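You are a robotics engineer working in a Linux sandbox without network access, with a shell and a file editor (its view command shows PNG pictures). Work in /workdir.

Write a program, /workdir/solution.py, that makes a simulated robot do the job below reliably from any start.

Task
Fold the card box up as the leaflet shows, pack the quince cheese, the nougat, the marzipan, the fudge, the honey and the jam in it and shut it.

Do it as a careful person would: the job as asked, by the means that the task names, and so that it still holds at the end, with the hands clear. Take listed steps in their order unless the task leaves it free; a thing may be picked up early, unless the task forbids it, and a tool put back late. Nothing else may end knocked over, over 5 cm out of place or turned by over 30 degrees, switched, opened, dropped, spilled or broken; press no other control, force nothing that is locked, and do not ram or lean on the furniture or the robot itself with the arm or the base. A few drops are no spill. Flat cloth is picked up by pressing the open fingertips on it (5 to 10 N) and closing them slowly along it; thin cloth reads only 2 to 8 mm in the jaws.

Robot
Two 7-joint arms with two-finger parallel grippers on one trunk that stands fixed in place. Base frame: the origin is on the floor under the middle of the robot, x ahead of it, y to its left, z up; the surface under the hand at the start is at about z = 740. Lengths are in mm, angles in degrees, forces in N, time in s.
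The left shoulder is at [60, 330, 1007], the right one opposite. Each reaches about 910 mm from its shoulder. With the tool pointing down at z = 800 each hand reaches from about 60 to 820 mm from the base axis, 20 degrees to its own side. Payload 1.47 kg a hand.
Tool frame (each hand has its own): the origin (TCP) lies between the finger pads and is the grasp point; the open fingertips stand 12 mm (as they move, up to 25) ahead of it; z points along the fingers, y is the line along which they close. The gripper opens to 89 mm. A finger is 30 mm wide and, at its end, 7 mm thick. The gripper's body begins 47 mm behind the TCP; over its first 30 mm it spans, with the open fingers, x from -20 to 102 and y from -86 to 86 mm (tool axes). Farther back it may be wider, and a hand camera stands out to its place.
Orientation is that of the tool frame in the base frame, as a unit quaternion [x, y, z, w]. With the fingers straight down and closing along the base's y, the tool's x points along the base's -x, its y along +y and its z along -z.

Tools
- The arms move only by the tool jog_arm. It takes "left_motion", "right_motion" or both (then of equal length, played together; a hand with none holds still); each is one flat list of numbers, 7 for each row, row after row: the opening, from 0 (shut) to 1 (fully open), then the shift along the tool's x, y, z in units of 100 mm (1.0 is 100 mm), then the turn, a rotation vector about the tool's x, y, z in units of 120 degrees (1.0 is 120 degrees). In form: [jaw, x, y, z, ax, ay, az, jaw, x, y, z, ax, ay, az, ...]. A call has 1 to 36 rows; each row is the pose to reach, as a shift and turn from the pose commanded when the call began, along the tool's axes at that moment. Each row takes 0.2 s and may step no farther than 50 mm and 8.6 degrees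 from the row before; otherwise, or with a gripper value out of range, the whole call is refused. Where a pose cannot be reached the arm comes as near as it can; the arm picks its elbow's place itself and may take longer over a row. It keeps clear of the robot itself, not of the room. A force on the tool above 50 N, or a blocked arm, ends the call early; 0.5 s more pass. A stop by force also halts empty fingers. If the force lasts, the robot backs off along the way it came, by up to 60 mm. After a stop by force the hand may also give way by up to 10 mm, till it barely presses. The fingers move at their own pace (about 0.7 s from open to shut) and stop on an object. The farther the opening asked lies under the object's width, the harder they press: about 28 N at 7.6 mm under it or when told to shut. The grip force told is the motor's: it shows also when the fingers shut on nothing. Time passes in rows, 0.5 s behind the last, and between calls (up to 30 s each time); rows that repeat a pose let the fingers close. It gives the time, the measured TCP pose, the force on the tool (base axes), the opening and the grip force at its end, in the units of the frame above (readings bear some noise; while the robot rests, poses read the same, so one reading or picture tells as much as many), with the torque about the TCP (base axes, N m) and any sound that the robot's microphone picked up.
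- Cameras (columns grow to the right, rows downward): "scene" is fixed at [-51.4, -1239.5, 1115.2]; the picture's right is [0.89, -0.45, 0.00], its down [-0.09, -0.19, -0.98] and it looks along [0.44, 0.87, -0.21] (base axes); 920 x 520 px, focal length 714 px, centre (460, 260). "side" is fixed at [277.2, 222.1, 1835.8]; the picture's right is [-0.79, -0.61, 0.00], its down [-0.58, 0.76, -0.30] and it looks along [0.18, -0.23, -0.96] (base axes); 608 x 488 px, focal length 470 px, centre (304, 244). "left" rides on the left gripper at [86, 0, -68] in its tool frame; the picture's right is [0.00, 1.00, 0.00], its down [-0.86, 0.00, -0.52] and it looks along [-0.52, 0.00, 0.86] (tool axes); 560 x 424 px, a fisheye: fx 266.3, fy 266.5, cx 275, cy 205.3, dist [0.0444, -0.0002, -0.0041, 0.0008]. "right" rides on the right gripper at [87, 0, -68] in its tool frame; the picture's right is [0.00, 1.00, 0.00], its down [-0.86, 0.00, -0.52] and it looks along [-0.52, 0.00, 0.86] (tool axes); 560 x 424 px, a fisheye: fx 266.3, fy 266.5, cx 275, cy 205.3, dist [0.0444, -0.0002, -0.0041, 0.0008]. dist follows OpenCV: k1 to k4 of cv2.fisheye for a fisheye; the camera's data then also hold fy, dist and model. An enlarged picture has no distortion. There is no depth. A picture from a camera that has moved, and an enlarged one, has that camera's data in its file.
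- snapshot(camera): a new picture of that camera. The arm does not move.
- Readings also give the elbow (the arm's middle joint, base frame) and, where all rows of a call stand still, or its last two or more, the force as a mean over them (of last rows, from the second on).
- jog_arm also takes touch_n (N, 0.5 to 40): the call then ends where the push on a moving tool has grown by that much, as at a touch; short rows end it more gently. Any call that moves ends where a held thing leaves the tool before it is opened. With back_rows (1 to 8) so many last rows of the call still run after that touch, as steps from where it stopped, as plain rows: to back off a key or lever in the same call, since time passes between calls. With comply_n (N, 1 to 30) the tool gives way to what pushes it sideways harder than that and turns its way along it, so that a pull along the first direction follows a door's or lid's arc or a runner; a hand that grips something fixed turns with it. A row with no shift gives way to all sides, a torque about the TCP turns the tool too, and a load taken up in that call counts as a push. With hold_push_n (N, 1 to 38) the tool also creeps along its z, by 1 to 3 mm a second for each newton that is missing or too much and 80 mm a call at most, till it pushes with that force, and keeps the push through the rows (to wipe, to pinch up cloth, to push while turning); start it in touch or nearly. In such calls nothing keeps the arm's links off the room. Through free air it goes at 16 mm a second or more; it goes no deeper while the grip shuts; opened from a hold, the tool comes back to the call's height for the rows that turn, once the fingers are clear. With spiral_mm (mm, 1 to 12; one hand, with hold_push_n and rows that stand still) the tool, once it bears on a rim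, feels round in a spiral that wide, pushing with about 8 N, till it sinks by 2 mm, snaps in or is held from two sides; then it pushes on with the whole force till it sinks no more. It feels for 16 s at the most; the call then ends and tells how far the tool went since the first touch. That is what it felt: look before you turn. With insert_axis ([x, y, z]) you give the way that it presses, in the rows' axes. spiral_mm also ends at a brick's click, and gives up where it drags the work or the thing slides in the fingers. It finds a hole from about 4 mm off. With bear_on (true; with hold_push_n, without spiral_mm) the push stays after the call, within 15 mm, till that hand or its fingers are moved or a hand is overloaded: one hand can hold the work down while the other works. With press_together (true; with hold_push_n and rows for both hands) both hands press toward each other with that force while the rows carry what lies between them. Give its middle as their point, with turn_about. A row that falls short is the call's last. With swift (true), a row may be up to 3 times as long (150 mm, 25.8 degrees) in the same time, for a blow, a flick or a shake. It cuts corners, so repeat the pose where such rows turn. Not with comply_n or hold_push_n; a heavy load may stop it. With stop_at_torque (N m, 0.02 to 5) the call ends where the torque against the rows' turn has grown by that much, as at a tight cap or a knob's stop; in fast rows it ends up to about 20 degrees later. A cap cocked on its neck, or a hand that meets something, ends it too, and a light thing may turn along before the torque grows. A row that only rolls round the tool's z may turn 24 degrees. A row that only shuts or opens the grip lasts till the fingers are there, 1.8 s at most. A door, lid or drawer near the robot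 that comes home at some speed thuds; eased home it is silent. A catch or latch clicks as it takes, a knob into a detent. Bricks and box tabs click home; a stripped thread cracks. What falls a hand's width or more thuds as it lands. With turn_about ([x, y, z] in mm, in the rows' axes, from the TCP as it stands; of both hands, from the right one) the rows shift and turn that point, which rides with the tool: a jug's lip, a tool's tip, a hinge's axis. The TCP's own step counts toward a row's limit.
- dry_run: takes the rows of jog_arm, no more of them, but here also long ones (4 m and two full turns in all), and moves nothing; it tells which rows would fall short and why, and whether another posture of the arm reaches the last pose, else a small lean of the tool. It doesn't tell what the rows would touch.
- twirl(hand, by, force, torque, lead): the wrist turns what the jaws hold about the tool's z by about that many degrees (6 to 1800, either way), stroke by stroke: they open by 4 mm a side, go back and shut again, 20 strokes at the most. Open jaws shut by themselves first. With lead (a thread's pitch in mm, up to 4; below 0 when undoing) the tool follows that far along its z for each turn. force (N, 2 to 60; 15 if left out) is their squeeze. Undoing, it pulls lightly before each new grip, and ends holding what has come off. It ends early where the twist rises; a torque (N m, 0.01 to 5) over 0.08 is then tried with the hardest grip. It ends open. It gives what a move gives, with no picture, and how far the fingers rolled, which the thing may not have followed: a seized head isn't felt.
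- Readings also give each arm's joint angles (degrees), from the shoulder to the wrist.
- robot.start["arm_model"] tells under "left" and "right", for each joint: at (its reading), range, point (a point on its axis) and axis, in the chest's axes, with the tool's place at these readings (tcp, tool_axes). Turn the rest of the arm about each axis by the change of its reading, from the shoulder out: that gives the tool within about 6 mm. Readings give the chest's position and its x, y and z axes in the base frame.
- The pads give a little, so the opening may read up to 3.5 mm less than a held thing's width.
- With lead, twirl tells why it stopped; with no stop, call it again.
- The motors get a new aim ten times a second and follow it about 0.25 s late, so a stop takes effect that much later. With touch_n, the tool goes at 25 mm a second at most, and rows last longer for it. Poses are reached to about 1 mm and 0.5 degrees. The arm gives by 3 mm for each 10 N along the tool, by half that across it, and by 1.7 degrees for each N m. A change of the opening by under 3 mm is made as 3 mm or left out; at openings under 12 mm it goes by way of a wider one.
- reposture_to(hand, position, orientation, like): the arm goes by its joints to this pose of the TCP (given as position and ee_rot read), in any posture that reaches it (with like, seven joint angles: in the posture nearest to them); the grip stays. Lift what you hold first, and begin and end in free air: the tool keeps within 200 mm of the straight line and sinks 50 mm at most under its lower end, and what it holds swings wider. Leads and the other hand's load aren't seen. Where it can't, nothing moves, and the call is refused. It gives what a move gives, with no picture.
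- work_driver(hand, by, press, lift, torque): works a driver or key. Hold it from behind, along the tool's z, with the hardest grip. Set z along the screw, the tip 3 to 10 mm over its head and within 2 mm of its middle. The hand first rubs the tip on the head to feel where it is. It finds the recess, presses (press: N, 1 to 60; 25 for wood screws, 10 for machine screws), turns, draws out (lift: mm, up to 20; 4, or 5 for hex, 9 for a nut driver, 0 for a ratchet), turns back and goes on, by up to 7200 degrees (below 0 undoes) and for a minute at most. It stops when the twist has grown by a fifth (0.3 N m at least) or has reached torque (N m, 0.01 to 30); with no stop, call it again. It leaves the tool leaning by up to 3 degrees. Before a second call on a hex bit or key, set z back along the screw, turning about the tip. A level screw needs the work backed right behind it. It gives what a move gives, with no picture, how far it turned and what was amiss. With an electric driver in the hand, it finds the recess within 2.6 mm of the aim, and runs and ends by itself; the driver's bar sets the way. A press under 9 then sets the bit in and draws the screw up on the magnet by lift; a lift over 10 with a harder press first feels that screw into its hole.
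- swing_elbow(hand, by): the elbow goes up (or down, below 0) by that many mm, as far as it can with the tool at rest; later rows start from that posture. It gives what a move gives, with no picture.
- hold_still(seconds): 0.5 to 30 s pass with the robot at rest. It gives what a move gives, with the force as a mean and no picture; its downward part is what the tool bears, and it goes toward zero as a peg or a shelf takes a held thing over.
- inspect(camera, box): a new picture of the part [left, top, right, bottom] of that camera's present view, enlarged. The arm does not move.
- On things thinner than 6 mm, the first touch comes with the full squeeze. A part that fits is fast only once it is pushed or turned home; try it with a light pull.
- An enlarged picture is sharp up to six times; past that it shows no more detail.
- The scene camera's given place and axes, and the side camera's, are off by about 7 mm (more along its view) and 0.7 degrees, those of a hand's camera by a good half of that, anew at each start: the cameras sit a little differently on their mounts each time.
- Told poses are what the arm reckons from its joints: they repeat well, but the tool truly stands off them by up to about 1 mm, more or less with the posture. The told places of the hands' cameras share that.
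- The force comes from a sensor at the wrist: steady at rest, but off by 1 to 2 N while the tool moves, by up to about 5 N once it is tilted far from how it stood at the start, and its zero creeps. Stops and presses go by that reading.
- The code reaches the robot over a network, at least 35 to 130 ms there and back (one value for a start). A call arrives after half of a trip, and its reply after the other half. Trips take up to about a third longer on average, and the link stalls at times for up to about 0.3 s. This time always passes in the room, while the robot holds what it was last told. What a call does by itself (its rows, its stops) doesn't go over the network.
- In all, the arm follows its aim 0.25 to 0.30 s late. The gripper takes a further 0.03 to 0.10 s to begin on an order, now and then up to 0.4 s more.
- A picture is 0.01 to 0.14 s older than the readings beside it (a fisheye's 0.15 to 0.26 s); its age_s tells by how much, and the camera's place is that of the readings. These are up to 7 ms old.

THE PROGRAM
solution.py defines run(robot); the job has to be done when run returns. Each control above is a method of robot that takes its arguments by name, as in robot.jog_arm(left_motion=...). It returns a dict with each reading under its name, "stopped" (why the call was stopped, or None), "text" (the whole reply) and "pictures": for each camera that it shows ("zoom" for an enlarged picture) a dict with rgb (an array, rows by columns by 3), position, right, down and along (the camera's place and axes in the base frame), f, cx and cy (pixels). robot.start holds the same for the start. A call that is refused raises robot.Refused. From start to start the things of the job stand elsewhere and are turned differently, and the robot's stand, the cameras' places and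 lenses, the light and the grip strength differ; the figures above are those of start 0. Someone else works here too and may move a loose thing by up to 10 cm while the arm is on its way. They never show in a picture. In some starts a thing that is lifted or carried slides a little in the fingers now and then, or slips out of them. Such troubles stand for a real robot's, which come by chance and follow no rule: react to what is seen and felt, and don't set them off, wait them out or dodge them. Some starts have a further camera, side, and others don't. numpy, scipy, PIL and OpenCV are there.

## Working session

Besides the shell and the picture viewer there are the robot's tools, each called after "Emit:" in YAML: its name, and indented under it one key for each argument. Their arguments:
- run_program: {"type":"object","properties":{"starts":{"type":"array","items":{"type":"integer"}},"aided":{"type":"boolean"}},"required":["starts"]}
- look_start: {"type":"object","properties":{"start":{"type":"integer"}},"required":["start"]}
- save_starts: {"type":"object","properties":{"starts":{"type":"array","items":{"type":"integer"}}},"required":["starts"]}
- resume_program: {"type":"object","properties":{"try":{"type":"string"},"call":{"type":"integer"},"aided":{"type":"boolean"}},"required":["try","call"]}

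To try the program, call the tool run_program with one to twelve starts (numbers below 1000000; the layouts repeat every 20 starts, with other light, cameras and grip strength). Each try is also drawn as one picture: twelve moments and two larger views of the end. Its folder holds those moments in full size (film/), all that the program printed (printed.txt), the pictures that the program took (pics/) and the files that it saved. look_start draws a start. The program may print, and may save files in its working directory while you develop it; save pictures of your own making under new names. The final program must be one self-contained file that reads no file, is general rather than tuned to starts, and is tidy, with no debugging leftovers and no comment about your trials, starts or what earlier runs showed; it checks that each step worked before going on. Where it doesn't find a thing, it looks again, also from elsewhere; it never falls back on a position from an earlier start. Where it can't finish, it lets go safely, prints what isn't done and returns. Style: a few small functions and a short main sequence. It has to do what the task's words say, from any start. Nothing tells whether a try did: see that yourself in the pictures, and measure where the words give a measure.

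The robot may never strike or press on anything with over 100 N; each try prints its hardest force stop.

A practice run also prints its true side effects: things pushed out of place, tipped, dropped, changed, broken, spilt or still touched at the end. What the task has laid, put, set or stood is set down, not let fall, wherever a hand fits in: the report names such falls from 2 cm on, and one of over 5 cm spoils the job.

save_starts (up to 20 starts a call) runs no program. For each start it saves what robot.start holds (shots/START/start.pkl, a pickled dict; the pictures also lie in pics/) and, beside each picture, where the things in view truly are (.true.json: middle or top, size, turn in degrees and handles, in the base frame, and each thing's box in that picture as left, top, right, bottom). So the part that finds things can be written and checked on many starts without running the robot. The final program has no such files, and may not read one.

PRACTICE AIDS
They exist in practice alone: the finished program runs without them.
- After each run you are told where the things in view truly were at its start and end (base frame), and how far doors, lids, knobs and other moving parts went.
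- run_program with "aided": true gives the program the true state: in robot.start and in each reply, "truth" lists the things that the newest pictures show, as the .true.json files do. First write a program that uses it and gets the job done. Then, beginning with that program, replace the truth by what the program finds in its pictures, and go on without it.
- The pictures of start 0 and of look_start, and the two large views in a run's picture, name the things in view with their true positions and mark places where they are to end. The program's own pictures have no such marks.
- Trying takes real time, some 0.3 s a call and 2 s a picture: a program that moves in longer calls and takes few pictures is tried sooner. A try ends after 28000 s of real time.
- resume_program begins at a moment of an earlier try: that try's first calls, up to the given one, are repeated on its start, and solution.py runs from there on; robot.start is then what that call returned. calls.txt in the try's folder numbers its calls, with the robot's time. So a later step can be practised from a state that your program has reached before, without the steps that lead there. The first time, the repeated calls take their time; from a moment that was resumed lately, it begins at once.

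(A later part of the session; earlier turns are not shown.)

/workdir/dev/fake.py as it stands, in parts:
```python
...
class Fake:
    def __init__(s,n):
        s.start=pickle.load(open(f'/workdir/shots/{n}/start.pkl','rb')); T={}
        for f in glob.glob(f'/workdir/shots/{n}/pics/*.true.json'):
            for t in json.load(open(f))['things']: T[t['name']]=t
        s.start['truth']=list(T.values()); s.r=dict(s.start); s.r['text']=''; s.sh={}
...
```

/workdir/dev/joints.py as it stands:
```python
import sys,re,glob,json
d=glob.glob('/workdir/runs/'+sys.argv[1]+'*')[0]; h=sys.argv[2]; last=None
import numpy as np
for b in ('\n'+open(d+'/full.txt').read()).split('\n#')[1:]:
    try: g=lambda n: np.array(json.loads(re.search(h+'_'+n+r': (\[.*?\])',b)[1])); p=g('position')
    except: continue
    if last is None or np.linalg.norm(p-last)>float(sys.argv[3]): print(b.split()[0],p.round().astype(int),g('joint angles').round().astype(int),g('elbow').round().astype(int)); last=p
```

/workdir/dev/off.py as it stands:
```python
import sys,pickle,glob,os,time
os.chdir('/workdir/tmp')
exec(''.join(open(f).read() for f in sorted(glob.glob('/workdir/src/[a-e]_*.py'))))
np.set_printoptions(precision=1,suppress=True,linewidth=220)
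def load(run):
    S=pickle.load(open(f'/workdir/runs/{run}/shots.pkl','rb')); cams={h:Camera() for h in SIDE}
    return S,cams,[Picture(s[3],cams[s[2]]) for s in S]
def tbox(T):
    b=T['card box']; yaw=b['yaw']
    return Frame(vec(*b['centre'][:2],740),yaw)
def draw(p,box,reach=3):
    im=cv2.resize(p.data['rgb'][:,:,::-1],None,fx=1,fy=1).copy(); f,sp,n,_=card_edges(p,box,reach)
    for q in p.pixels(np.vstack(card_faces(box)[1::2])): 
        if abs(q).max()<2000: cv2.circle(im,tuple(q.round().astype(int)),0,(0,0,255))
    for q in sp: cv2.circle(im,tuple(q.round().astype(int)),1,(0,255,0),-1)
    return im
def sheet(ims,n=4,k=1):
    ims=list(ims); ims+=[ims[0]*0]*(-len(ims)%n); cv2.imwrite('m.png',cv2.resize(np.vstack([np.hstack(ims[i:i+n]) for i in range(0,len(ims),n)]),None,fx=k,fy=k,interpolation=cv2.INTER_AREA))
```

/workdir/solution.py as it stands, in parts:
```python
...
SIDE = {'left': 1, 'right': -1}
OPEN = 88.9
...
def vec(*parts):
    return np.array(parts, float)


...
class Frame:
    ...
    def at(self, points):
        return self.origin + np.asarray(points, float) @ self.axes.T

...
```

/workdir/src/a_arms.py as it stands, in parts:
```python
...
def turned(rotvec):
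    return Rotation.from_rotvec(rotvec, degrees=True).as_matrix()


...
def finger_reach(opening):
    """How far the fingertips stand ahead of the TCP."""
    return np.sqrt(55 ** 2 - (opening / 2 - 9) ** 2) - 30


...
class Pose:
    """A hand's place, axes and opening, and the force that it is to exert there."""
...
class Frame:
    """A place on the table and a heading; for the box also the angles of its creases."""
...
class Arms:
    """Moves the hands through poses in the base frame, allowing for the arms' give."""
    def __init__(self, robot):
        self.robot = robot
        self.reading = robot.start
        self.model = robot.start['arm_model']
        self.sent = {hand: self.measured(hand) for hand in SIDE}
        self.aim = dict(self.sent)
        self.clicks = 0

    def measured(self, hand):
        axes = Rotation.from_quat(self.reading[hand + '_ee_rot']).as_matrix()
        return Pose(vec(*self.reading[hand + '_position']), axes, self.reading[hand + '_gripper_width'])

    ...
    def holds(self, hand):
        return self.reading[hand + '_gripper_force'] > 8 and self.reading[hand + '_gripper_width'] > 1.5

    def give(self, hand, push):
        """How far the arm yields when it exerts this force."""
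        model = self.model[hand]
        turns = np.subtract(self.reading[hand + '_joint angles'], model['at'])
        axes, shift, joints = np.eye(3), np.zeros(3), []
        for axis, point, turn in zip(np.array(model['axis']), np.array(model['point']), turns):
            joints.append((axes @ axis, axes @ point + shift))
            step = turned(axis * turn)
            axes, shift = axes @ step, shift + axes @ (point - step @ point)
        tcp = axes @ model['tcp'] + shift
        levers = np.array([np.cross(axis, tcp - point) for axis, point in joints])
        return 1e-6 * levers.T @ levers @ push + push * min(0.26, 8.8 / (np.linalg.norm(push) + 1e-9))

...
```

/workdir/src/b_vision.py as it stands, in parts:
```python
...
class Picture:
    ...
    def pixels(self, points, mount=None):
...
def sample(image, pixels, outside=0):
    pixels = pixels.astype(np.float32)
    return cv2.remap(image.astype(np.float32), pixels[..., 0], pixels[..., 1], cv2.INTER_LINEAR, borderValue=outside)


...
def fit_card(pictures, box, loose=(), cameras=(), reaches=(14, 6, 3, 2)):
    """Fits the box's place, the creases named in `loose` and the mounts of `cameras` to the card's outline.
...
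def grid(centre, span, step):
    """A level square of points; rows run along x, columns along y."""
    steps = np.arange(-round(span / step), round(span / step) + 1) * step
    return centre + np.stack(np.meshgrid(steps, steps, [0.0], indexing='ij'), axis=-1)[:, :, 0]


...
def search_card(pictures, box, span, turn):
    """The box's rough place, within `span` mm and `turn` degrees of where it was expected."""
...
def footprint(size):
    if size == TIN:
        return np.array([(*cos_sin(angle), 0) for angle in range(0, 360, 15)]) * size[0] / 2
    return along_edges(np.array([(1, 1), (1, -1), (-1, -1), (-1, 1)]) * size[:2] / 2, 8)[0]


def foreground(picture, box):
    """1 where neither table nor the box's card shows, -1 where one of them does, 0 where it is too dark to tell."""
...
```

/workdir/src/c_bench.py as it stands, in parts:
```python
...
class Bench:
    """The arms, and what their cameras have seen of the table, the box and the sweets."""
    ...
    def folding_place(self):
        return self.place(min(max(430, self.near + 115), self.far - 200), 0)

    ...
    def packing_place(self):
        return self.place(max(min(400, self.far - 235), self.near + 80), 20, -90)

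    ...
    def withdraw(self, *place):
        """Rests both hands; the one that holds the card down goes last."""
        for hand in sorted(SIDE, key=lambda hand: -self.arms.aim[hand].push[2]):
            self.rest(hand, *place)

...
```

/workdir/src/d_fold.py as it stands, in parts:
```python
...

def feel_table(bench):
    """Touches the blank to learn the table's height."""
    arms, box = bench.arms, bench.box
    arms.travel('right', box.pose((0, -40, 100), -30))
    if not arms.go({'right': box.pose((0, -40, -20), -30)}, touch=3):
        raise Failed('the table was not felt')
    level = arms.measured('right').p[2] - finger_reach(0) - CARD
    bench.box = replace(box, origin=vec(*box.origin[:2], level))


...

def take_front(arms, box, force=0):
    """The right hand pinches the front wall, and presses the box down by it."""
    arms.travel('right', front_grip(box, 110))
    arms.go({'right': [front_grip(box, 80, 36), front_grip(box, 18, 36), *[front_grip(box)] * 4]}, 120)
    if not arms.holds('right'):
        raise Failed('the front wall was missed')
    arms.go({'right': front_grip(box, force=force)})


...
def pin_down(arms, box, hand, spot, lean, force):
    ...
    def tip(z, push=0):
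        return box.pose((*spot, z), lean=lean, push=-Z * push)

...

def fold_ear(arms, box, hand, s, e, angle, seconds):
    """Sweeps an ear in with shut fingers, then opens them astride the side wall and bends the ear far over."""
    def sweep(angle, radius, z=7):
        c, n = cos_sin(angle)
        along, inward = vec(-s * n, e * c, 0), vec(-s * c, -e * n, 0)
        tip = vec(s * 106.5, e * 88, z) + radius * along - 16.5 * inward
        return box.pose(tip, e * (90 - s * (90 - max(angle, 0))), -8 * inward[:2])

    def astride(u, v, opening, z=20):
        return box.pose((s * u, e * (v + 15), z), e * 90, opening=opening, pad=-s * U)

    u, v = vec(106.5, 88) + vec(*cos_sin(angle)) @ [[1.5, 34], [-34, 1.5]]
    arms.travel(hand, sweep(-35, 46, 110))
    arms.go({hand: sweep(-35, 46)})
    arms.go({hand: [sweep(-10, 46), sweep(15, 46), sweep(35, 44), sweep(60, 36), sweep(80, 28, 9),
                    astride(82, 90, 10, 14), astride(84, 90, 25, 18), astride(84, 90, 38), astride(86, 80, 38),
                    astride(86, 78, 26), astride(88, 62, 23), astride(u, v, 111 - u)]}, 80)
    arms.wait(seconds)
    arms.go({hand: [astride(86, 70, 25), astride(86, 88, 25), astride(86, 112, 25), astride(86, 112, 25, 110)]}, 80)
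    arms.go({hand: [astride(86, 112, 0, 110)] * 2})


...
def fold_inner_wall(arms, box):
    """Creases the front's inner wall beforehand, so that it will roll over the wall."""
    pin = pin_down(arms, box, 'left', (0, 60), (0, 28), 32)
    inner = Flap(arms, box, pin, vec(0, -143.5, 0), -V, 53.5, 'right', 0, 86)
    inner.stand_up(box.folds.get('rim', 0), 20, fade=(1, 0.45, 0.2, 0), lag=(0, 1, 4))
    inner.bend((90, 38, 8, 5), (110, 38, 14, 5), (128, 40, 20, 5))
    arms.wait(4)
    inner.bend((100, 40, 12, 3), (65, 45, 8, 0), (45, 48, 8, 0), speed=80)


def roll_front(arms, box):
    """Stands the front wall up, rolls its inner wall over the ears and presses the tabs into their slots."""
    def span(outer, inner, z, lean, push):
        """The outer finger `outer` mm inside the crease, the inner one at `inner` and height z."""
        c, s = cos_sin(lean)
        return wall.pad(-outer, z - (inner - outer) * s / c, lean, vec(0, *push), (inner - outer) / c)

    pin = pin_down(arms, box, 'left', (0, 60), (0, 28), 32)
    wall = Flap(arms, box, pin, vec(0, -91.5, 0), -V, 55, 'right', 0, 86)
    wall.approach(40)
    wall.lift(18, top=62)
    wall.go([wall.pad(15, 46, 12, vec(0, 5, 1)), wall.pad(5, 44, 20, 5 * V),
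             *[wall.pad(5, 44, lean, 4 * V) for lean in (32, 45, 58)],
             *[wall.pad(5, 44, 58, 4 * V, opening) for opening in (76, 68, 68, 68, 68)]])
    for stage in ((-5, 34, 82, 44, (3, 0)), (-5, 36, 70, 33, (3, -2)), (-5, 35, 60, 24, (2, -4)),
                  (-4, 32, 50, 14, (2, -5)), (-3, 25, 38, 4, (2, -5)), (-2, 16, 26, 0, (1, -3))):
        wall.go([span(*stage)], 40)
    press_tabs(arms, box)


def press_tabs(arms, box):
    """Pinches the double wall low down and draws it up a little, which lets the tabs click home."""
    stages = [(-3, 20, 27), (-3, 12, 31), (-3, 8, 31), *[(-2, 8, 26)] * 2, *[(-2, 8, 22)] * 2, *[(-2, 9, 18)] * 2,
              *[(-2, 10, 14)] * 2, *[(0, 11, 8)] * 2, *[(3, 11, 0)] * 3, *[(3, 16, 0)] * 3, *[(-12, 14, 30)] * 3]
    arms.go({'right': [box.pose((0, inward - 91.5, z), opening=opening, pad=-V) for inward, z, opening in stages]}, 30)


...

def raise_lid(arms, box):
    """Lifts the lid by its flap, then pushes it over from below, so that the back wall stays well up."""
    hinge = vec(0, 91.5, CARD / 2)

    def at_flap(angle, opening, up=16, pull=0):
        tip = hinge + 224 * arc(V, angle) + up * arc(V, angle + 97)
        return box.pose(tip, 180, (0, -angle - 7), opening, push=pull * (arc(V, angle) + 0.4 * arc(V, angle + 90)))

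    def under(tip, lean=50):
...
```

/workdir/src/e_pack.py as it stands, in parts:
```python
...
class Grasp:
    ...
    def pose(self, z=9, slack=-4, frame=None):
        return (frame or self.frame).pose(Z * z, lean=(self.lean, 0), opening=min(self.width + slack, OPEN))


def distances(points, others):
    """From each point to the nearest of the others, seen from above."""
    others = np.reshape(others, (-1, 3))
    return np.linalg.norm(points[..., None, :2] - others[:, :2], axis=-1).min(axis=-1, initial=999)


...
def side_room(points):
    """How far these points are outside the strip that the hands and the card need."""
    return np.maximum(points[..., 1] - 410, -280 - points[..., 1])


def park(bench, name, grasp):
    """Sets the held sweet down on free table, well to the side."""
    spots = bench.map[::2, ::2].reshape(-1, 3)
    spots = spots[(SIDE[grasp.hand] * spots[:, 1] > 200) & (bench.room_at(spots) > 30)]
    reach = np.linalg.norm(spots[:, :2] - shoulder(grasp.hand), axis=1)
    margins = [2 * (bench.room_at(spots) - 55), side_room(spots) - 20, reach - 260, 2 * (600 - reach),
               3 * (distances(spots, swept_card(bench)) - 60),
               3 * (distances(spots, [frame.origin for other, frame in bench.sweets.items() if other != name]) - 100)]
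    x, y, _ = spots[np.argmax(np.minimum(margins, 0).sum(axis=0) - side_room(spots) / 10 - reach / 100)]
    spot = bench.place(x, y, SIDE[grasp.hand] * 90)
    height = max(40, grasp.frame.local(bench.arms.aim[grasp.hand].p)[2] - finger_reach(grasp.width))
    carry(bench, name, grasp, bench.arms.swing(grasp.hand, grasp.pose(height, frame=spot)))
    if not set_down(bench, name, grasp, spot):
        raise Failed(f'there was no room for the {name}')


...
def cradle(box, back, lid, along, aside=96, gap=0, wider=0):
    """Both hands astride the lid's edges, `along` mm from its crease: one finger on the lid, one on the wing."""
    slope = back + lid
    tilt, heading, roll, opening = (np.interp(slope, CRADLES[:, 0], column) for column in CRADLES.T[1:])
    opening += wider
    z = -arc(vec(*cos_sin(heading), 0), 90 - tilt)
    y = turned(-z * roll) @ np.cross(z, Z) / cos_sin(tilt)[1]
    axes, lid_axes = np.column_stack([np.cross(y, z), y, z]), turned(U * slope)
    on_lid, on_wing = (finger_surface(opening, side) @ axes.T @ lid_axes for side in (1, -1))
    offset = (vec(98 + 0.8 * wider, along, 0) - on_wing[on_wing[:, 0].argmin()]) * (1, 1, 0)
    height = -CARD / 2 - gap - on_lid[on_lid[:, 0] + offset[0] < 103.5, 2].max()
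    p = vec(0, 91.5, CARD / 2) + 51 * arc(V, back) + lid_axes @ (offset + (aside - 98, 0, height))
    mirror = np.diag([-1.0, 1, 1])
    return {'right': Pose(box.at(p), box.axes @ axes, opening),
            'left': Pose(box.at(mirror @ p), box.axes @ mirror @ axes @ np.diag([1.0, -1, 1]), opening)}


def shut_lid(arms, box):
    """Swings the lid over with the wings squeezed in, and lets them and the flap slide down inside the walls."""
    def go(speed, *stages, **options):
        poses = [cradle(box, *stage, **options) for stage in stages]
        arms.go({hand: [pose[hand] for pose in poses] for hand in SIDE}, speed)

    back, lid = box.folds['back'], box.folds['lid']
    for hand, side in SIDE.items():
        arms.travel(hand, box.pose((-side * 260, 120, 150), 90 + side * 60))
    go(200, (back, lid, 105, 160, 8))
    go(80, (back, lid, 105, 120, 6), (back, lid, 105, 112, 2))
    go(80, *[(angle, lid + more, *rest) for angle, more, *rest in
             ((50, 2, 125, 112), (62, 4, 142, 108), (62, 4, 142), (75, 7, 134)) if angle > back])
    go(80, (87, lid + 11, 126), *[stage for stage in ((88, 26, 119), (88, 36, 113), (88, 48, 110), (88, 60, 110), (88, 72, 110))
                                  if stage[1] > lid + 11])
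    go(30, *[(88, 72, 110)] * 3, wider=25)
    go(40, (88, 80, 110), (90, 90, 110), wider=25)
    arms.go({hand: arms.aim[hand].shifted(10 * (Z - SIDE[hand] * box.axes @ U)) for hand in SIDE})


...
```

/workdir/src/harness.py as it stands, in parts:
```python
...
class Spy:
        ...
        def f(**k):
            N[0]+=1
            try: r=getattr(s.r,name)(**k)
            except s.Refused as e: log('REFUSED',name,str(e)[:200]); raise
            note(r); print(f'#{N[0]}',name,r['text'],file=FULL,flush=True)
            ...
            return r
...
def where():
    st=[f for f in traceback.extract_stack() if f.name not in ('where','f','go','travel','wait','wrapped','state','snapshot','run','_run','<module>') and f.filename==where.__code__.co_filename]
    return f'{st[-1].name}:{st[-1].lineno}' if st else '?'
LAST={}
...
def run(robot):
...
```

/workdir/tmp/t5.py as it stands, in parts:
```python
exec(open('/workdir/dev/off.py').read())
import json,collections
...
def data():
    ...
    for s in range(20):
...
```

```bash
cd /workdir; cat > dev/fake2.py <<'E'
"""Offline kinematic robot: replays the survey of run 058, then trusts the program. Reports reach, joint limits and hand clearance."""
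exec(open('/workdir/dev/off.py').read()); exec(open('/workdir/src/model.py').read())
sys.path.insert(0,'/workdir/dev'); from kin import fk
from scipy.spatial import cKDTree
import traceback,json
def bx(x,y,z,d=8):
    g=np.stack(np.meshgrid(*[np.linspace(a,b,int((b-a)/d)+2) for a,b in (x,y,z)],indexing='ij'),-1)
    m=np.ones(g.shape[:3],bool); m[1:-1,1:-1,1:-1]=False; return g[m]
SH={}
def shape(w):
    k=round(w/10)
    if k not in SH:
        w=min(88,k*10); t=finger_reach(w); P={'finger':bx((-15,15),(-w/2-14,w/2+14),(t-50,t)),'link':bx((-20,20),(-max(55,w/2+42),max(55,w/2+42)),(-77,-35)),'cam':bx((62,104),(-22,22),(-95,-52)),'camarm':bx((30,75),(-15,15),(-140,-85)),
         'body':bx((-37,37),(-55,55),(-165,-60)),'block':bx((-58,-35),(-25,25),(-145,-95)),'wrist':bx((-42,42),(-42,42),(-290,-165))}
        SH[k]=np.vstack(list(P.values())),sum(([k]*len(v) for k,v in P.items()),[])
    return SH[k]
def ik(m,q,p,R,n=6):
    q=np.array(q,float); lo,hi=np.array(m['range']).T
    for _ in range(n):
        t,S,ax,pt=fk(m,q); e=np.r_[(p-[0,0,1007]-t)/300,Rotation.from_matrix(R@S.T).as_rotvec()]
        if abs(e).max()<1e-3: break
        J=np.vstack([np.cross(ax,t-pt).T/300,ax.T]); d=np.degrees(J.T@np.linalg.solve(J@J.T+1e-3*np.eye(6),e)); q=np.clip(q+d*min(1,20/abs(d).max()),lo,hi)
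    t,S,ax,pt=fk(m,q); return q,np.linalg.norm(p-[0,0,1007]-t)+np.degrees(Rotation.from_matrix(R@S.T).magnitude())
def caller():
    st=[f for f in traceback.extract_stack() if f.filename=='<string>' and f.name not in ('go','travel','wait','rise','bend','<module>','<lambda>')]
    return f'{st[-1].name}:{st[-1].lineno}'
class Fake:
    class Refused(Exception): pass
    def __init__(s,n):
        s.start=pickle.load(open(f'/workdir/shots/{n}/start.pkl','rb')); s.r=dict(s.start); s.r['text']=''; s.r['stopped']=None; s.said={}; s.far=999; s.grip=None
    def say(s,kind,v,txt):
        k=(caller(),kind)
        if v<s.said.get(k,(1e9,))[0]: s.said[k]=v,txt
    def put(s,h,p,R,w,q=None):
        q,e=ik(s.start['arm_model'][h],s.r[h+'_joint angles'] if q is None else q,p,R,6 if q is None else 60)
        s.r.update({h+'_position':list(p),h+'_ee_rot':list(Rotation.from_matrix(R).as_quat()),h+'_gripper_width':w,h+'_joint angles':list(q)})
        if e>4: s.say(h+' reach',-e,f'{p} q={q}')
        if abs(q[6])>168 or q[3]<25: s.say(h+' limit',-abs(q[6]),f'{p} q={q}')
    def hands(s): return [(np.array(s.r[h+'_position']),Rotation.from_quat(s.r[h+'_ee_rot']).as_matrix(),s.r[h+'_gripper_width']) for h in SIDE]
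    def clear(s):
        H=s.hands(); P=[shape(w)[0]@R.T+p for p,R,w in H]
        for h,pts,x in zip(SIDE,P,H):
            d=(s.far+(pts[:,2]-740)*.55-pts[:,0])[(pts[:,2]<1020)&(abs(pts[:,1]-50)<250)]
            if len(d) and d.min()<12: s.say(h+' leaflet',d.min(),'')
        if np.linalg.norm(H[0][0]-H[1][0])>330: return
        d,i=cKDTree(P[0]).query(P[1],distance_upper_bound=30); k=d.argmin()
        if d[k]<25: s.say('clear',d[k],f'L.{shape(H[0][2])[1][i[k]]} R.{shape(H[1][2])[1][k]}')
    def jog_arm(s,touch_n=None,**k):
        H=dict(zip(SIDE,s.hands())); M={h:np.reshape(k[h+'_motion'],(-1,7)) for h in SIDE if h+'_motion' in k}; n=len(list(M.values())[0]); assert 1<=n<=36
        for h,m in M.items():
            assert np.linalg.norm(np.diff(np.vstack([m[0]*0,m])[:,1:4],axis=0),axis=1).max()<=.5
        for i in range(n):
            for h,m in M.items():
                p,R,_=H[h]; s.put(h,p+R@m[i,1:4]*100,R@turned(m[i,4:]*120),m[i,0]*OPEN)
            if i%2==0 or i==n-1: s.clear()
        s.r['time_s']+=n*.2+.6; c=caller().split(':')[0]; r=dict(s.r)
        if c=='press_tabs': r['text']='click, click'
        if c=='feel_table': s.r['right_position'][2]=768.3; r['stopped']='touch'
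        for h in M:
            if c in ('take_front','pick','carry','raise_lid') and n>=1: s.r[h+'_gripper_force']=r[h+'_gripper_force']=20; r[h+'_gripper_width']=max(3,r[h+'_gripper_width']+1)
            elif c!='fold_ear': s.r[h+'_gripper_force']=r[h+'_gripper_force']=0
        return r
    def reposture_to(s,hand,position,orientation,like):
        m=s.start['arm_model'][hand]; q0=np.array(s.r[hand+'_joint angles']); w=s.r[hand+'_gripper_width']; R=Rotation.from_quat(orientation).as_matrix()
        q1,_=ik(m,like,np.array(position),R,60); n=int(abs(q1-q0).max()/12)+1
        for k in range(1,n):
            t,S,_,_=fk(m,q0+(q1-q0)*k/n); s.r.update({hand+'_position':list(t+[0,0,1007]),hand+'_ee_rot':list(Rotation.from_matrix(S).as_quat())}); s.clear()
        s.put(hand,np.array(position),R,w,q1); s.r['time_s']+=1+abs(q1-q0).max()/45; return dict(s.r)
    def hold_still(s,seconds): s.r['time_s']+=seconds; return dict(s.r)
start=int(sys.argv[1]); F=Fake(start); S,cams,P=load(f'058_start{start}')
real_tour=Bench.tour
def tour(self,shift=0):
    self.cameras=cams; real_tour(self,shift); return [P[i+7*k] for k in (0,1) for i in (0,1,2,3,5,4)]
Bench.tour=tour; Bench.picture=lambda s,h: None
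real_note=Bench.note_sweets
Bench.note_sweets=lambda s,p,*n: set(n) if n else real_note(s,p)
def look(self,creases=(),expected=None):
    self.withdraw(); F.far=self.far
    if expected: self.box=replace(expected,folds=self.box.folds)
Bench.look=look
real_set=set_down
def set_down(b,n,g,spot):
    print(n,g.hand,g.frame.origin[:2],round(g.frame.yaw),g.lean,g.width,'->',spot.origin[:2],spot.yaw); return real_set(b,n,g,spot)
Arms.give=lambda s,h,p: 0*p
real_make=make_room
def make_room(b):
    print('near,far',b.near,b.far,b.folding_place.origin,b.packing_place.origin); cv2.imwrite('m.png',np.clip(b.room+100,0,255).astype(np.uint8)[::-1,::-1]); real_make(b)
t0=time.time(); run(F); print('time',round(F.r['time_s']),'cpu',round(time.time()-t0))
for k,v in F.said.items(): print(*k,f'{v[0]:.0f}',v[1])
E
for s in 1 18; do python3 dev/fake2.py $s; done
```

```text
near,far 230.0 680.0 [430.   0. 741.] [400.  20. 741.]
quince cheese left [472.4 400.8] 128 0 44 -> [308. 430.] 90
nougat left [264.9 110.7] 80 0 30 -> [416. 430.] 90
marzipan left [677.6 190.4] 180 0 30 -> [524. 430.] 90
quince cheese left [308. 430.] 90 0 44 -> [444. -36.] 0
nougat left [416. 430.] 90 0 30 -> [438.  82.] 0
marzipan left [524. 430.] 90 0 30 -> [438.  28.] 0
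fudge right [ 341.4 -469.4] 308 0 44 -> [362.  82.] 0
honey right [ 336.2 -338.9] 285 0 48 -> [362.  17.] 0
jam right [ 498.9 -427.9] 270 0 48 -> [362. -41.] -90
The box is folded, packed and shut.
time 962 cpu 25
pin_down:701 left reach -35 [359.1  43.2 777.3] q=[  53.3    8.8   -0.5  147.9   82.9    2.4 -175. ]
pin_down:701 left limit -175 [359.1  43.2 806. ] q=[  59.3    1.8   -8.4  153.1   59.     4.  -175. ]
pin_down:702 left reach -42 [359.1  43.2 768.8] q=[  47.7   10.9    5.4  146.2   88.9    1.4 -175. ]
pin_down:702 left limit -175 [359.1  43.2 773.1] q=[  49.6    9.9    3.4  147.1   85.8    1.8 -175. ]
pin_down:704 left reach -42 [359.1  43.2 768.8] q=[  45.7   11.     7.4  146.2   88.7    1.  -175. ]
pin_down:704 left limit -175 [359.1  43.2 768.8] q=[  45.7   11.     7.4  146.2   88.7    1.  -175. ]
lift:748 left reach -42 [359.1  43.2 768.8] q=[  44.4   11.     8.7  146.2   88.5    0.8 -175. ]
lift:748 left limit -175 [359.1  43.2 768.8] q=[  44.4   11.     8.7  146.2   88.5    0.8 -175. ]
lift:756 left reach -41 [359.1  43.2 768.8] q=[  36.3   11.3   16.9  146.4   87.1   -0.7 -175. ]
lift:756 left limit -175 [359.1  43.2 768.8] q=[  36.3   11.3   16.9  146.4   87.1   -0.7 -175. ]
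fold_side:772 left limit -175 [359.1  43.2 768.8] q=[  -2.9   15.1   51.3  155.2   39.3   -9.9 -175. ]
fold_side:773 left limit -175 [359.1  43.2 768.8] q=[  -2.9   15.1   51.3  155.2   39.3   -9.9 -175. ]
fold_side:775 left limit -175 [359.1  43.2 768.8] q=[  -2.9   15.1   51.3  155.2   39.3   -9.9 -175. ]
fold_side:777 left limit -175 [359.1  43.2 768.8] q=[  -2.9   15.1   51.3  155.2   39.3   -9.9 -175. ]
rest:552 left limit -175 [359.1  43.2 768.8] q=[  -2.9   15.1   51.3  155.2   39.3   -9.9 -175. ]
rest:552 left reach -9 [359.1  43.2 829.9] q=[ -15.7   -7.3   65.4  153.4   57.4   11.7 -175. ]
pin_down:700 left limit -175 [430.   71.4 862.5] q=[  22.7    0.3    5.   139.8   46.1   35.2 -175. ]
fold_side:773 clear 21 L.cam R.cam
fold_side:775 clear 21 L.cam R.cam
pin_down:700 left reach -15 [430.   71.4 862.5] q=[  22.7    0.3    5.   139.8   46.1   35.2 -175. ]
fold_inner_wall:817 left limit -175 [430.   71.4 768. ] q=[ -30.6   27.9   57.   143.4   16.6   10.4 -175. ]
fold_inner_wall:817 right limit -175 [430.  -84.2 802.1] q=[  16.4    8.6   13.4  140.5   37.4   25.8 -175. ]
fold_inner_wall:817 right reach -9 [430.  -84.2 802.1] q=[  16.4    8.6   13.4  140.5   37.4   25.8 -175. ]
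fold_inner_wall:819 left limit -175 [430.   71.4 768. ] q=[ -30.6   27.9   57.   143.4   16.6   10.4 -175. ]
fold_inner_wall:819 right limit -168 [430.  -98.7 804.1] q=[  19.     7.6   10.3  140.3   19.9   27.7 -168.1]
roll_front:833 left limit -175 [430.   71.4 768. ] q=[ -30.6   27.9   57.   143.4   16.6   10.4 -175. ]
roll_front:833 right reach -63 [430.  -84.9 828.5] q=[ -23.    13.8   36.3  141.9   81.4   48.4 -175. ]
roll_front:833 right limit -175 [430.  -60.6 812.2] q=[  21.1    8.7   11.3  138.5   35.8   26.6 -175. ]
roll_front:838 left limit -175 [430.   71.4 768. ] q=[ -30.6   27.9   57.   143.4   16.6   10.4 -175. ]
roll_front:838 right reach -42 [430.  -93.4 822. ] q=[ -61.4   37.    77.9  145.4   45.4   20.2 -175. ]
roll_front:838 right limit -175 [430.  -93.4 822. ] q=[ -61.4   37.    77.9  145.4   45.4   20.2 -175. ]
pin_down:701 right limit -175 [370.9  79.8 776.7] q=[  33.7   22.3   24.6  135.7   49.9   -3.9 -175. ]
pin_down:702 right limit -175 [370.9  79.8 772.4] q=[  32.1   23.3   26.2  135.8   48.4   -5.  -175. ]
pin_down:704 right limit -175 [370.9  79.8 768.2] q=[  30.9   24.4   27.4  135.7   47.8   -5.9 -175. ]
lift:748 right limit -175 [370.9  79.8 768.2] q=[  30.9   24.4   27.4  135.7   47.8   -5.9 -175. ]
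lift:756 right limit -175 [370.9  79.8 768.2] q=[  30.9   24.4   27.4  135.7   47.8   -5.9 -175. ]
fold_wing:853 right limit -175 [370.9  79.8 768.2] q=[  30.9   24.4   27.4  135.7   47.8   -5.9 -175. ]
fold_wing:855 right limit -175 [370.9  79.8 768.2] q=[  30.9   24.4   27.4  135.7   47.8   -5.9 -175. ]
rest:552 right limit -175 [370.9  79.8 768.2] q=[  30.9   24.4   27.4  135.7   47.8   -5.9 -175. ]
pin_down:700 right limit -175 [430.   62.9 862. ] q=[  24.3   12.9   18.7  127.2   43.4   26.4 -175. ]
pin_down:701 right reach -4 [430.   62.9 804.7] q=[  15.2   22.4   29.4  127.6   43.4   16.8 -175. ]
fold_flap:868 right limit -175 [430.   62.9 767.5] q=[   6.7   31.2   38.   128.1   33.5    8.8 -175. ]
fold_flap:869 right limit -175 [430.   62.9 767.5] q=[   6.7   31.2   38.   128.1   33.5    8.8 -175. ]
fold_flap:873 right limit -175 [430.   62.9 767.5] q=[   6.7   31.2   38.   128.1   33.5    8.8 -175. ]
fold_flap:875 right limit -175 [430.   62.9 767.5] q=[   6.7   31.2   38.   128.1   33.5    8.8 -175. ]
raise_lid:902 clear 21 L.finger R.wrist
shut_lid:1172 left limit -175 [424.9 119.7 874.9] q=[  -1.5    3.7   13.9  134.1   46.9   58.7 -175. ]
shut_lid:1172 right limit -175 [418.9 -78.6 865.2] q=[   3.3    5.1   15.8  134.6   50.5   52.9 -175. ]
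shut_lid:1172 left reach -17 [405.5 115.3 834.4] q=[  -4.9    4.1   20.9  141.3   52.9   48.3 -175. ]
shut_lid:1172 right reach -14 [405.5 -75.3 834.4] q=[  -0.4    6.2   22.7  139.3   55.1   44.8 -175. ]
shut_lid:1174 left reach -19 [403.  122.8 823.5] q=[ -14.4    5.6   29.8  142.2   52.5   46.6 -175. ]
shut_lid:1174 left limit -175 [404.7 117.8 830.8] q=[  -7.6    4.5   23.4  141.6   52.9   47.8 -175. ]
shut_lid:1174 right reach -15 [403.  -82.8 823.5] q=[ -11.5    7.9   33.2  140.4   54.3   42.7 -175. ]
shut_lid:1174 right limit -175 [404.7 -77.8 830.8] q=[  -3.6    6.7   25.7  139.7   55.    44.2 -175. ]
shut_lid:1175 left reach -30 [379.8 114.8 798.9] q=[ -52.5    6.7   76.9  151.    57.1   27.9 -175. ]
shut_lid:1175 left limit -175 [401.4 120.8 817.1] q=[ -26.5    5.9   43.7  144.1   53.    41.7 -175. ]
shut_lid:1175 right reach -17 [399.8 -78.8 810.7] q=[ -38.4   13.    64.2  144.4   49.4   29.1 -175. ]
shut_lid:1175 right limit -175 [401.4 -80.8 817.1] q=[ -27.3    9.7   51.1  142.3   52.6   36.3 -175. ]
shut_lid:1176 left limit -175 [366.5 122.  801. ] q=[ -74.    25.8   93.1  159.7   12.8   12.5 -175. ]
shut_lid:1176 right limit -175 [366.5 -82.  801. ] q=[ -59.9   23.7   87.8  156.6   20.5    9.5 -175. ]
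near,far 182.0 560.0 [360.   0. 741.] [325.  20. 741.]
fudge right [ 266.5 -429.2] 304 0 44 -> [ 644. -314.] -90
marzipan left [462.6 258.3] 156 0 30 -> [296. 442.] 90
nougat left [294.4 294.9] 172 0 30 -> [428. 430.] 90
quince cheese left [353.3 354.1] 180 0 44 -> [536. 430.] 90
quince cheese left [536. 430.] 90 0 44 -> [369. -36.] 0
nougat left [428. 430.] 90 0 30 -> [363.  82.] 0
marzipan left [296. 442.] 90 0 30 -> [363.  28.] 0
fudge right [ 644. -314.] 90 0 44 -> [287.  82.] 0
honey right [ 553.8 -363.4] 285 0 48 -> [287.  17.] 0
jam right [ 413.  -472.2] 270 0 48 -> [287. -41.] -90
The box is folded, packed and shut.
time 982 cpu 18
pin_down:700 left limit -175 [360.   71.4 862.5] q=[  76.   -15.3  -42.9  154.2   32.1   24.9 -175. ]
pin_down:701 left limit -175 [430.9  43.2 806. ] q=[  25.4   16.     4.3  127.2   33.8   42.6 -175. ]
pin_down:702 left limit -175 [430.9  43.2 773.1] q=[  19.6   20.8   10.9  127.5   33.3   37.4 -175. ]
pin_down:704 left limit -175 [430.9  43.2 768.8] q=[  14.    21.8   16.6  127.7   30.4   35.8 -175. ]
lift:748 left limit -175 [430.9  43.2 768.8] q=[  13.1   21.9   17.5  127.8   29.9   35.6 -175. ]
lift:756 left limit -175 [430.9  43.2 768.8] q=[  11.7   22.1   18.9  127.9   29.    35.4 -175. ]
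fold_side:772 left limit -175 [430.9  43.2 768.8] q=[  11.5   22.1   19.1  127.9   28.9   35.4 -175. ]
fold_side:773 left limit -175 [430.9  43.2 768.8] q=[  11.5   22.1   19.1  127.9   28.9   35.4 -175. ]
fold_side:773 clear 21 L.cam R.cam
fold_side:775 left limit -175 [430.9  43.2 768.8] q=[  11.5   22.1   19.1  127.9   28.9   35.4 -175. ]
fold_side:775 clear 21 L.cam R.cam
fold_side:777 left limit -175 [430.9  43.2 768.8] q=[  11.5   22.1   19.1  127.9   28.9   35.4 -175. ]
rest:552 left limit -175 [430.9  43.2 768.8] q=[  11.5   22.1   19.1  127.9   28.9   35.4 -175. ]
pin_down:701 left reach -16 [360.   71.4 805.1] q=[ 122.4  -12.5  -86.9  153.9   45.9   14.8 -175. ]
fold_inner_wall:817 left limit -175 [360.   71.4 768. ] q=[ 139.2  -25.3 -108.4  155.8   21.5    2.8 -175. ]
fold_inner_wall:817 right limit -175 [360.  -84.2 802.1] q=[  34.9   -0.7    1.9  152.3   45.7   22.5 -175. ]
fold_inner_wall:817 right reach -10 [360.  -84.2 802.1] q=[  34.9   -0.7    1.9  152.3   45.7   22.5 -175. ]
fold_inner_wall:819 left limit -175 [360.   71.4 768. ] q=[ 139.2  -25.3 -108.4  155.8   21.5    2.8 -175. ]
roll_front:833 left limit -175 [360.   71.4 768. ] q=[ 139.2  -25.3 -108.4  155.8   21.5    2.8 -175. ]
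roll_front:833 right reach -68 [360.  -94.6 823.9] q=[  28.1    2.8  -14.9  154.1   88.2   56.3 -175. ]
roll_front:833 right limit -175 [360.  -60.6 812.2] q=[  36.2   -0.5    3.2  150.2   42.7   23.  -175. ]
roll_front:838 left limit -175 [360.   71.4 768. ] q=[ 139.2  -25.3 -108.4  155.8   21.5    2.8 -175. ]
roll_front:838 right reach -61 [360.  -93.4 822. ] q=[  30.2    0.1  -12.4  153.8   83.9   48.5 -175. ]
roll_front:838 right limit -175 [360.  -93.4 822. ] q=[  30.2    0.1  -12.4  153.8   83.9   48.5 -175. ]
pin_down:701 right limit -175 [300.9  79.8 776.7] q=[  31.6   20.3   36.9  142.4   58.5  -11.9 -175. ]
pin_down:702 right limit -175 [300.9  79.8 772.4] q=[  30.2   21.6   38.1  142.6   56.3  -13.1 -175. ]
pin_down:704 right limit -175 [419.1  79.8 768.2] q=[  34.9   28.7    8.4  117.7   43.5   31.6 -175. ]
lift:748 right limit -175 [419.1  79.8 768.2] q=[  34.8   28.7    8.5  117.7   43.4   31.6 -175. ]
lift:756 right limit -175 [419.1  79.8 768.2] q=[  34.8   28.7    8.5  117.7   43.4   31.6 -175. ]
fold_wing:853 right limit -175 [419.1  79.8 768.2] q=[  34.8   28.7    8.5  117.7   43.4   31.6 -175. ]
fold_wing:855 right limit -175 [419.1  79.8 768.2] q=[  34.8   28.7    8.5  117.7   43.4   31.6 -175. ]
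rest:552 right limit -175 [419.1  79.8 768.2] q=[  34.8   28.7    8.5  117.7   43.4   31.6 -175. ]
pin_down:700 right limit -175 [360.   62.9 862. ] q=[  38.7    4.5   11.4  137.4   52.5   22.8 -175. ]
pin_down:701 right reach -13 [360.   62.9 804.7] q=[  27.3   14.5   24.9  136.3   61.9   14.3 -175. ]
fold_flap:868 right limit -175 [360.   62.9 767.5] q=[   2.2   28.6   49.3  138.8   38.7   -0.1 -175. ]
fold_flap:869 right limit -175 [360.   62.9 767.5] q=[   2.2   28.6   49.3  138.8   38.7   -0.1 -175. ]
fold_flap:873 right limit -175 [360.   62.9 767.5] q=[   2.2   28.6   49.3  138.8   38.7   -0.1 -175. ]
fold_flap:875 right limit -175 [360.   62.9 767.5] q=[   2.2   28.6   49.3  138.8   38.7   -0.1 -175. ]
raise_lid:902 clear 21 L.finger R.wrist
shut_lid:1168 left leaflet -9 
shut_lid:1168 right leaflet -9 
shut_lid:1169 left leaflet -8 
shut_lid:1169 right leaflet -8 
shut_lid:1172 left limit -175 [349.9 119.7 874.9] q=[  11.5   -9.4    3.8  148.7   50.5   57.1 -175. ]
shut_lid:1172 right limit -175 [343.9 -78.6 865.2] q=[  17.9   -7.2    5.7  148.6   56.    50.8 -175. ]
shut_lid:1172 left reach -18 [330.5 115.3 834.4] q=[  27.2   -8.5   -6.7  155.5   57.3   45.4 -175. ]
shut_lid:1172 right reach -16 [330.5 -75.3 834.4] q=[  25.9   -5.6    2.   152.7   62.6   42.7 -175. ]
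shut_lid:1174 left reach -19 [328.  122.8 823.5] q=[  41.1   -7.8  -21.5  156.5   56.8   43.2 -175. ]
shut_lid:1174 left limit -175 [329.7 117.8 830.8] q=[  31.7   -8.3  -11.4  155.8   57.1   44.6 -175. ]
shut_lid:1174 right reach -18 [328.  -82.8 823.5] q=[  32.3   -4.5   -5.1  153.6   63.6   41.7 -175. ]
shut_lid:1174 right limit -175 [329.7 -77.8 830.8] q=[  28.1   -5.2   -0.4  153.    62.9   42.3 -175. ]
shut_lid:1175 left reach -22 [324.8 118.8 810.7] q=[  73.9  -12.5  -49.5  160.2   55.2   29.6 -175. ]
shut_lid:1175 left limit -175 [326.4 120.8 817.1] q=[  61.4  -10.1  -39.4  158.4   55.7   36.3 -175. ]
shut_lid:1175 right reach -38 [291.5 -72.  791. ] q=[  62.9   -5.8  -17.4  160.6   81.6   19.  -175. ]
shut_lid:1175 right limit -175 [326.4 -80.8 817.1] q=[  40.4   -4.7  -10.6  154.8   65.6   37.3 -175. ]
shut_lid:1176 left limit -174 [291.5 122.  801. ] q=[  86.2  -28.1  -62.2  173.2   18.7    8.  -174. ]
shut_lid:1176 right reach -32 [291.5 -82.  801. ] q=[  66.2  -10.4  -22.7  163.1   73.7   18.1 -175. ]
shut_lid:1176 right limit -175 [291.5 -82.  801. ] q=[  66.2  -10.4  -22.7  163.1   73.7   18.1 -175. ]
rest:552 right reach -31 [291.5 -82.  801. ] q=[  73.5  -11.2  -30.1  163.4   72.1   16.7 -175. ]
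```

```bash
cd /workdir; echo 057; for h in left right; do python3 dev/joints.py 057 $h 25 | tail -8; done; echo 038; ls runs | tr '\n' ' ' | cut -c380-560; for r in 031 033 035; do echo $r; python3 dev/joints.py $r right 18 | tail -5; python3 dev/joints.py $r left 25 | tail -1; done
```

```text
057
53 [647 231 857] [ -14   52   10   69   39   89 -140] [ 318  387 1145]
54 [642 183 862] [ -11   50   12   74   41   84 -138] [ 313  370 1158]
55 [573 171 940] [ -12   27   14   96   40   81 -143] [ 235  355 1246]
56 [477 169 924] [ -13    9   15  121   42   73 -159] [ 155  338 1289]
59 [435 162 876] [ -77   46   87  136   -8   49 -141] [ 158  525 1209]
61 [415 156 834] [ -77   47   84  144  -15   38 -148] [ 159  531 1204]
66 [375 152 790] [ -77   38   81  158  -28   16 -152] [ 151  500 1234]
68 [376 272 910] [-119   56  113  153  -25   56 -159] [  -9  557 1186]
53 [ 646 -111  857] [  -4   51   11   73   44   80 -135] [ 320 -338 1152]
54 [642 -63 861] [  -1   50   13   73   45   76 -132] [ 319 -321 1154]
55 [573 -51 940] [   0   29   15   94   44   72 -135] [ 246 -317 1239]
56 [477 -48 924] [   0   12   18  118   48   63 -150] [ 170 -314 1283]
59 [434 -41 875] [   2    9   21  129   49   52 -170] [ 154 -307 1288]
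61 [414 -36 834] [ -34   19   62  137   41   33 -175] [ 183 -356 1277]
66 [376 -32 791] [ -36   25   71  150   22    6 -172] [ 201 -370 1266]
68 [ 376 -152  910] [-105   42  120  155  -11   38 -153] [  58 -510 1244]
038
rt11 034_start11 035_start11 036_start11 037_start11 038_start11 039_start11 040_start11 041_start11 042_start11 043_start11 044_start11 045_start11 046_start11 047_start11 048_star
031
24 [ 420 -106  800] [   0    8   30  142    7   27 -157] [ 144 -304 1291]
25 [420 -96 765] [   5   15   26  140   -6   24 -145] [ 180 -297 1277]
27 [420 -71 795] [   6   12   28  136   -4   30 -142] [ 165 -294 1283]
29 [420 -41 810] [  -6   12   41  140   23   22 -167] [ 162 -306 1286]
30 [420 -65 828] [ -66   63   74  150  -10    9 -174] [ 214 -554 1127]
1 [421  89 776] [ 135  -32 -115  147  -10   12 -156] [ 217  421 1243]
033
1 [ 424 -234  891] [ 19 -12  -4 143  -1  49 -74] [  53 -337 1305]
4 [ 596 -110  785] [ 22  34   0 102   0  44 -68] [ 251 -251 1221]
5 [525 -85 788] [ 28  25  -1 115   0  39 -62] [ 212 -248 1250]
1 [420  88 776] [ 135  -32 -115  147  -10   11 -157] [ 218  421 1242]
035
1 [ 306 -121  770] [ 33  -2   7 159   1  23 -51] [  91 -302 1302]
1 [420  90 765] [ 136  -35 -118  147  -15    8 -154] [ 227  427 1234]
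```

```bash
cd /workdir; python3 - <<'E'
s=open('src/d_fold.py').read()
s=s.replace("return box.pose((*spot, z), lean=lean, push=-Z * push)","return box.pose((*spot, z), 180, lean, push=-Z * push)")
s=s.replace("53.5, 'right', 0, 86)","53.5, 'right', 180, 86)").replace("55, 'right', 0, 86)","55, 'right', 180, 86)")
s=s.replace("box.pose((0, inward - 91.5, z), opening=opening, pad=-V)","box.pose((0, inward - 91.5, z), 180, opening=opening, pad=-V)")
open('src/d_fold.py','w').write(s)
s=open('src/e_pack.py').read()
s=s.replace("""    return {'right': Pose(box.at(p), box.axes @ axes, opening),
            'left': Pose(box.at(mirror @ p), box.axes @ mirror @ axes @ np.diag([1.0, -1, 1]), opening)}""","""    return {'right': Pose(box.at(p), box.axes @ axes * (-1, -1, 1), opening),
            'left': Pose(box.at(mirror @ p), box.axes @ mirror @ axes * (-1, 1, 1), opening)}""")
s=s.replace("box.pose((-side * 260, 120, 150), 90 + side * 60))","box.pose((-side * 240, 100, 170), 90 + side * 250, (-side * 25, 0)))")
s=s.replace("- side_room(spots) / 10 - reach / 100)]","- distances(spots, grasp.frame.origin) / 20)]")
open('src/e_pack.py','w').write(s)
s=open('src/c_bench.py').read()
s=s.replace("self.far - 235","self.far - 245")
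open('src/c_bench.py','w').write(s)
E
sed -i 's/^for k,v in F.said.items.*/seen=set()\nfor k,v in F.said.items():\n    key=(k[0].split(":")[0],k[1])\n    if key not in seen: seen.add(key); w=min((x for j,x in F.said.items() if (j[0].split(":")[0],j[1])==key)); print(*k,f"{w[0]:.0f}",w[1])/' dev/fake2.py
for s in 1 18 9 2; do python3 dev/fake2.py $s > tmp/f$s.txt & done; wait; for s in 1 18 9 2; do grep -v -E '\] 0$|\] -90$|^The box' tmp/f$s.txt; done
cat > tmp/t6.py <<'E'
exec(open('/workdir/dev/off.py').read())
ims=[]
for run in ('058_start1','058_start18','058_start9','058_start2'):
    S,cams,P=load(run); T=S[-1][4]; G=search_card(P,Frame(vec(470,-50,740),10),240,56); F,q=fit_card(P,G,cameras=list(cams.values()))
    for n in ('quince cheese','fudge'):
        c=vec(*T[n]['centre']); ps=sorted([p for p in P if (abs(p.pixels(c)-[280,230])<[240,160]).all()],key=lambda p:np.linalg.norm(p.data['position']-c))[:1]
        for p in ps:
            g=p.pixels(grid(c+Z*10,60,.6)); im=cv2.remap(p.data['rgb'][:,:,::-1],*g.astype(np.float32).transpose(2,0,1),cv2.INTER_CUBIC); fg=sample(foreground(p,F),g)
            for z in (-10,10):
                q=Frame(c+Z*z,T[n]['yaw']).at(footprint(BLOCK)); e=p.data['position']; q=e+(q-e)*((c[2]+10-e[2])/(q[:,2:]-e[2])); cv2.polylines(im,[((q-c)[:,1::-1]/.6+100).round().astype(np.int32)],1,(255,0,255))
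            ims+=[im,np.dstack([((fg+1)*127).astype(np.uint8)]*3)]
sheet(ims,8)
E
python3 tmp/t6.py
```

```text
near,far 230.0 680.0 [430.   0. 741.] [400.  20. 741.]
quince cheese left [472.4 400.8] 128 0 44 -> [476. 430.] 90
nougat left [264.9 110.7] 80 0 30 -> [308. 430.] 90
marzipan left [677.6 190.4] 180 0 30 -> [644. 430.] 90
time 861 cpu 62
fold_side:773 clear 21 L.cam R.cam
raise_lid:902 clear 21 L.finger R.wrist
shut_lid:1168 left leaflet 6 
shut_lid:1169 right leaflet 9 
near,far 182.0 560.0 [360.   0. 741.] [315.  20. 741.]
marzipan left [462.6 258.3] 156 0 30 -> [464. 430.] 90
nougat left [294.4 294.9] 172 0 30 -> [296. 442.] 90
quince cheese left [353.3 354.1] 180 0 44 -> [380. 502.] 90
time 881 cpu 53
fold_side:773 clear 21 L.cam R.cam
raise_lid:902 clear 21 L.finger R.wrist
shut_lid:1168 left leaflet -29 
shut_lid:1168 right leaflet -26 
near,far 326.0 716.0 [441.   0. 741.] [406.  20. 741.]
marzipan left [374.1 367.6] 132 0 30 -> [380. 454.] 90
nougat left [772.  389.8] 140 20 30 -> [536. 550.] 90
time 877 cpu 51
fold_side:773 clear 21 L.cam R.cam
raise_lid:902 clear 21 L.finger R.wrist
put_in:1081 left limit -170 [376.  210.  857.9] q=[ -10.4  -18.    31.9  152.4   13.6   43.9 -169.7]
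rest:552 left limit -171 [376. 210. 891.] q=[  -9.8  -22.6   30.3  149.7   14.4   51.  -170.7]
near,far 326.0 770.0 [441.   0. 741.] [406.  20. 741.]
quince cheese left [429.8 368.3] 60 0 44 -> [428. 430.] 90
marzipan left [628.4 267.9] 88 0 30 -> [644. 430.] 90
nougat left [564.8 367.1] 180 0 30 -> [536. 430.] 90
time 888 cpu 53
fold_side:773 clear 21 L.cam R.cam
raise_lid:902 clear 21 L.finger R.wrist
```

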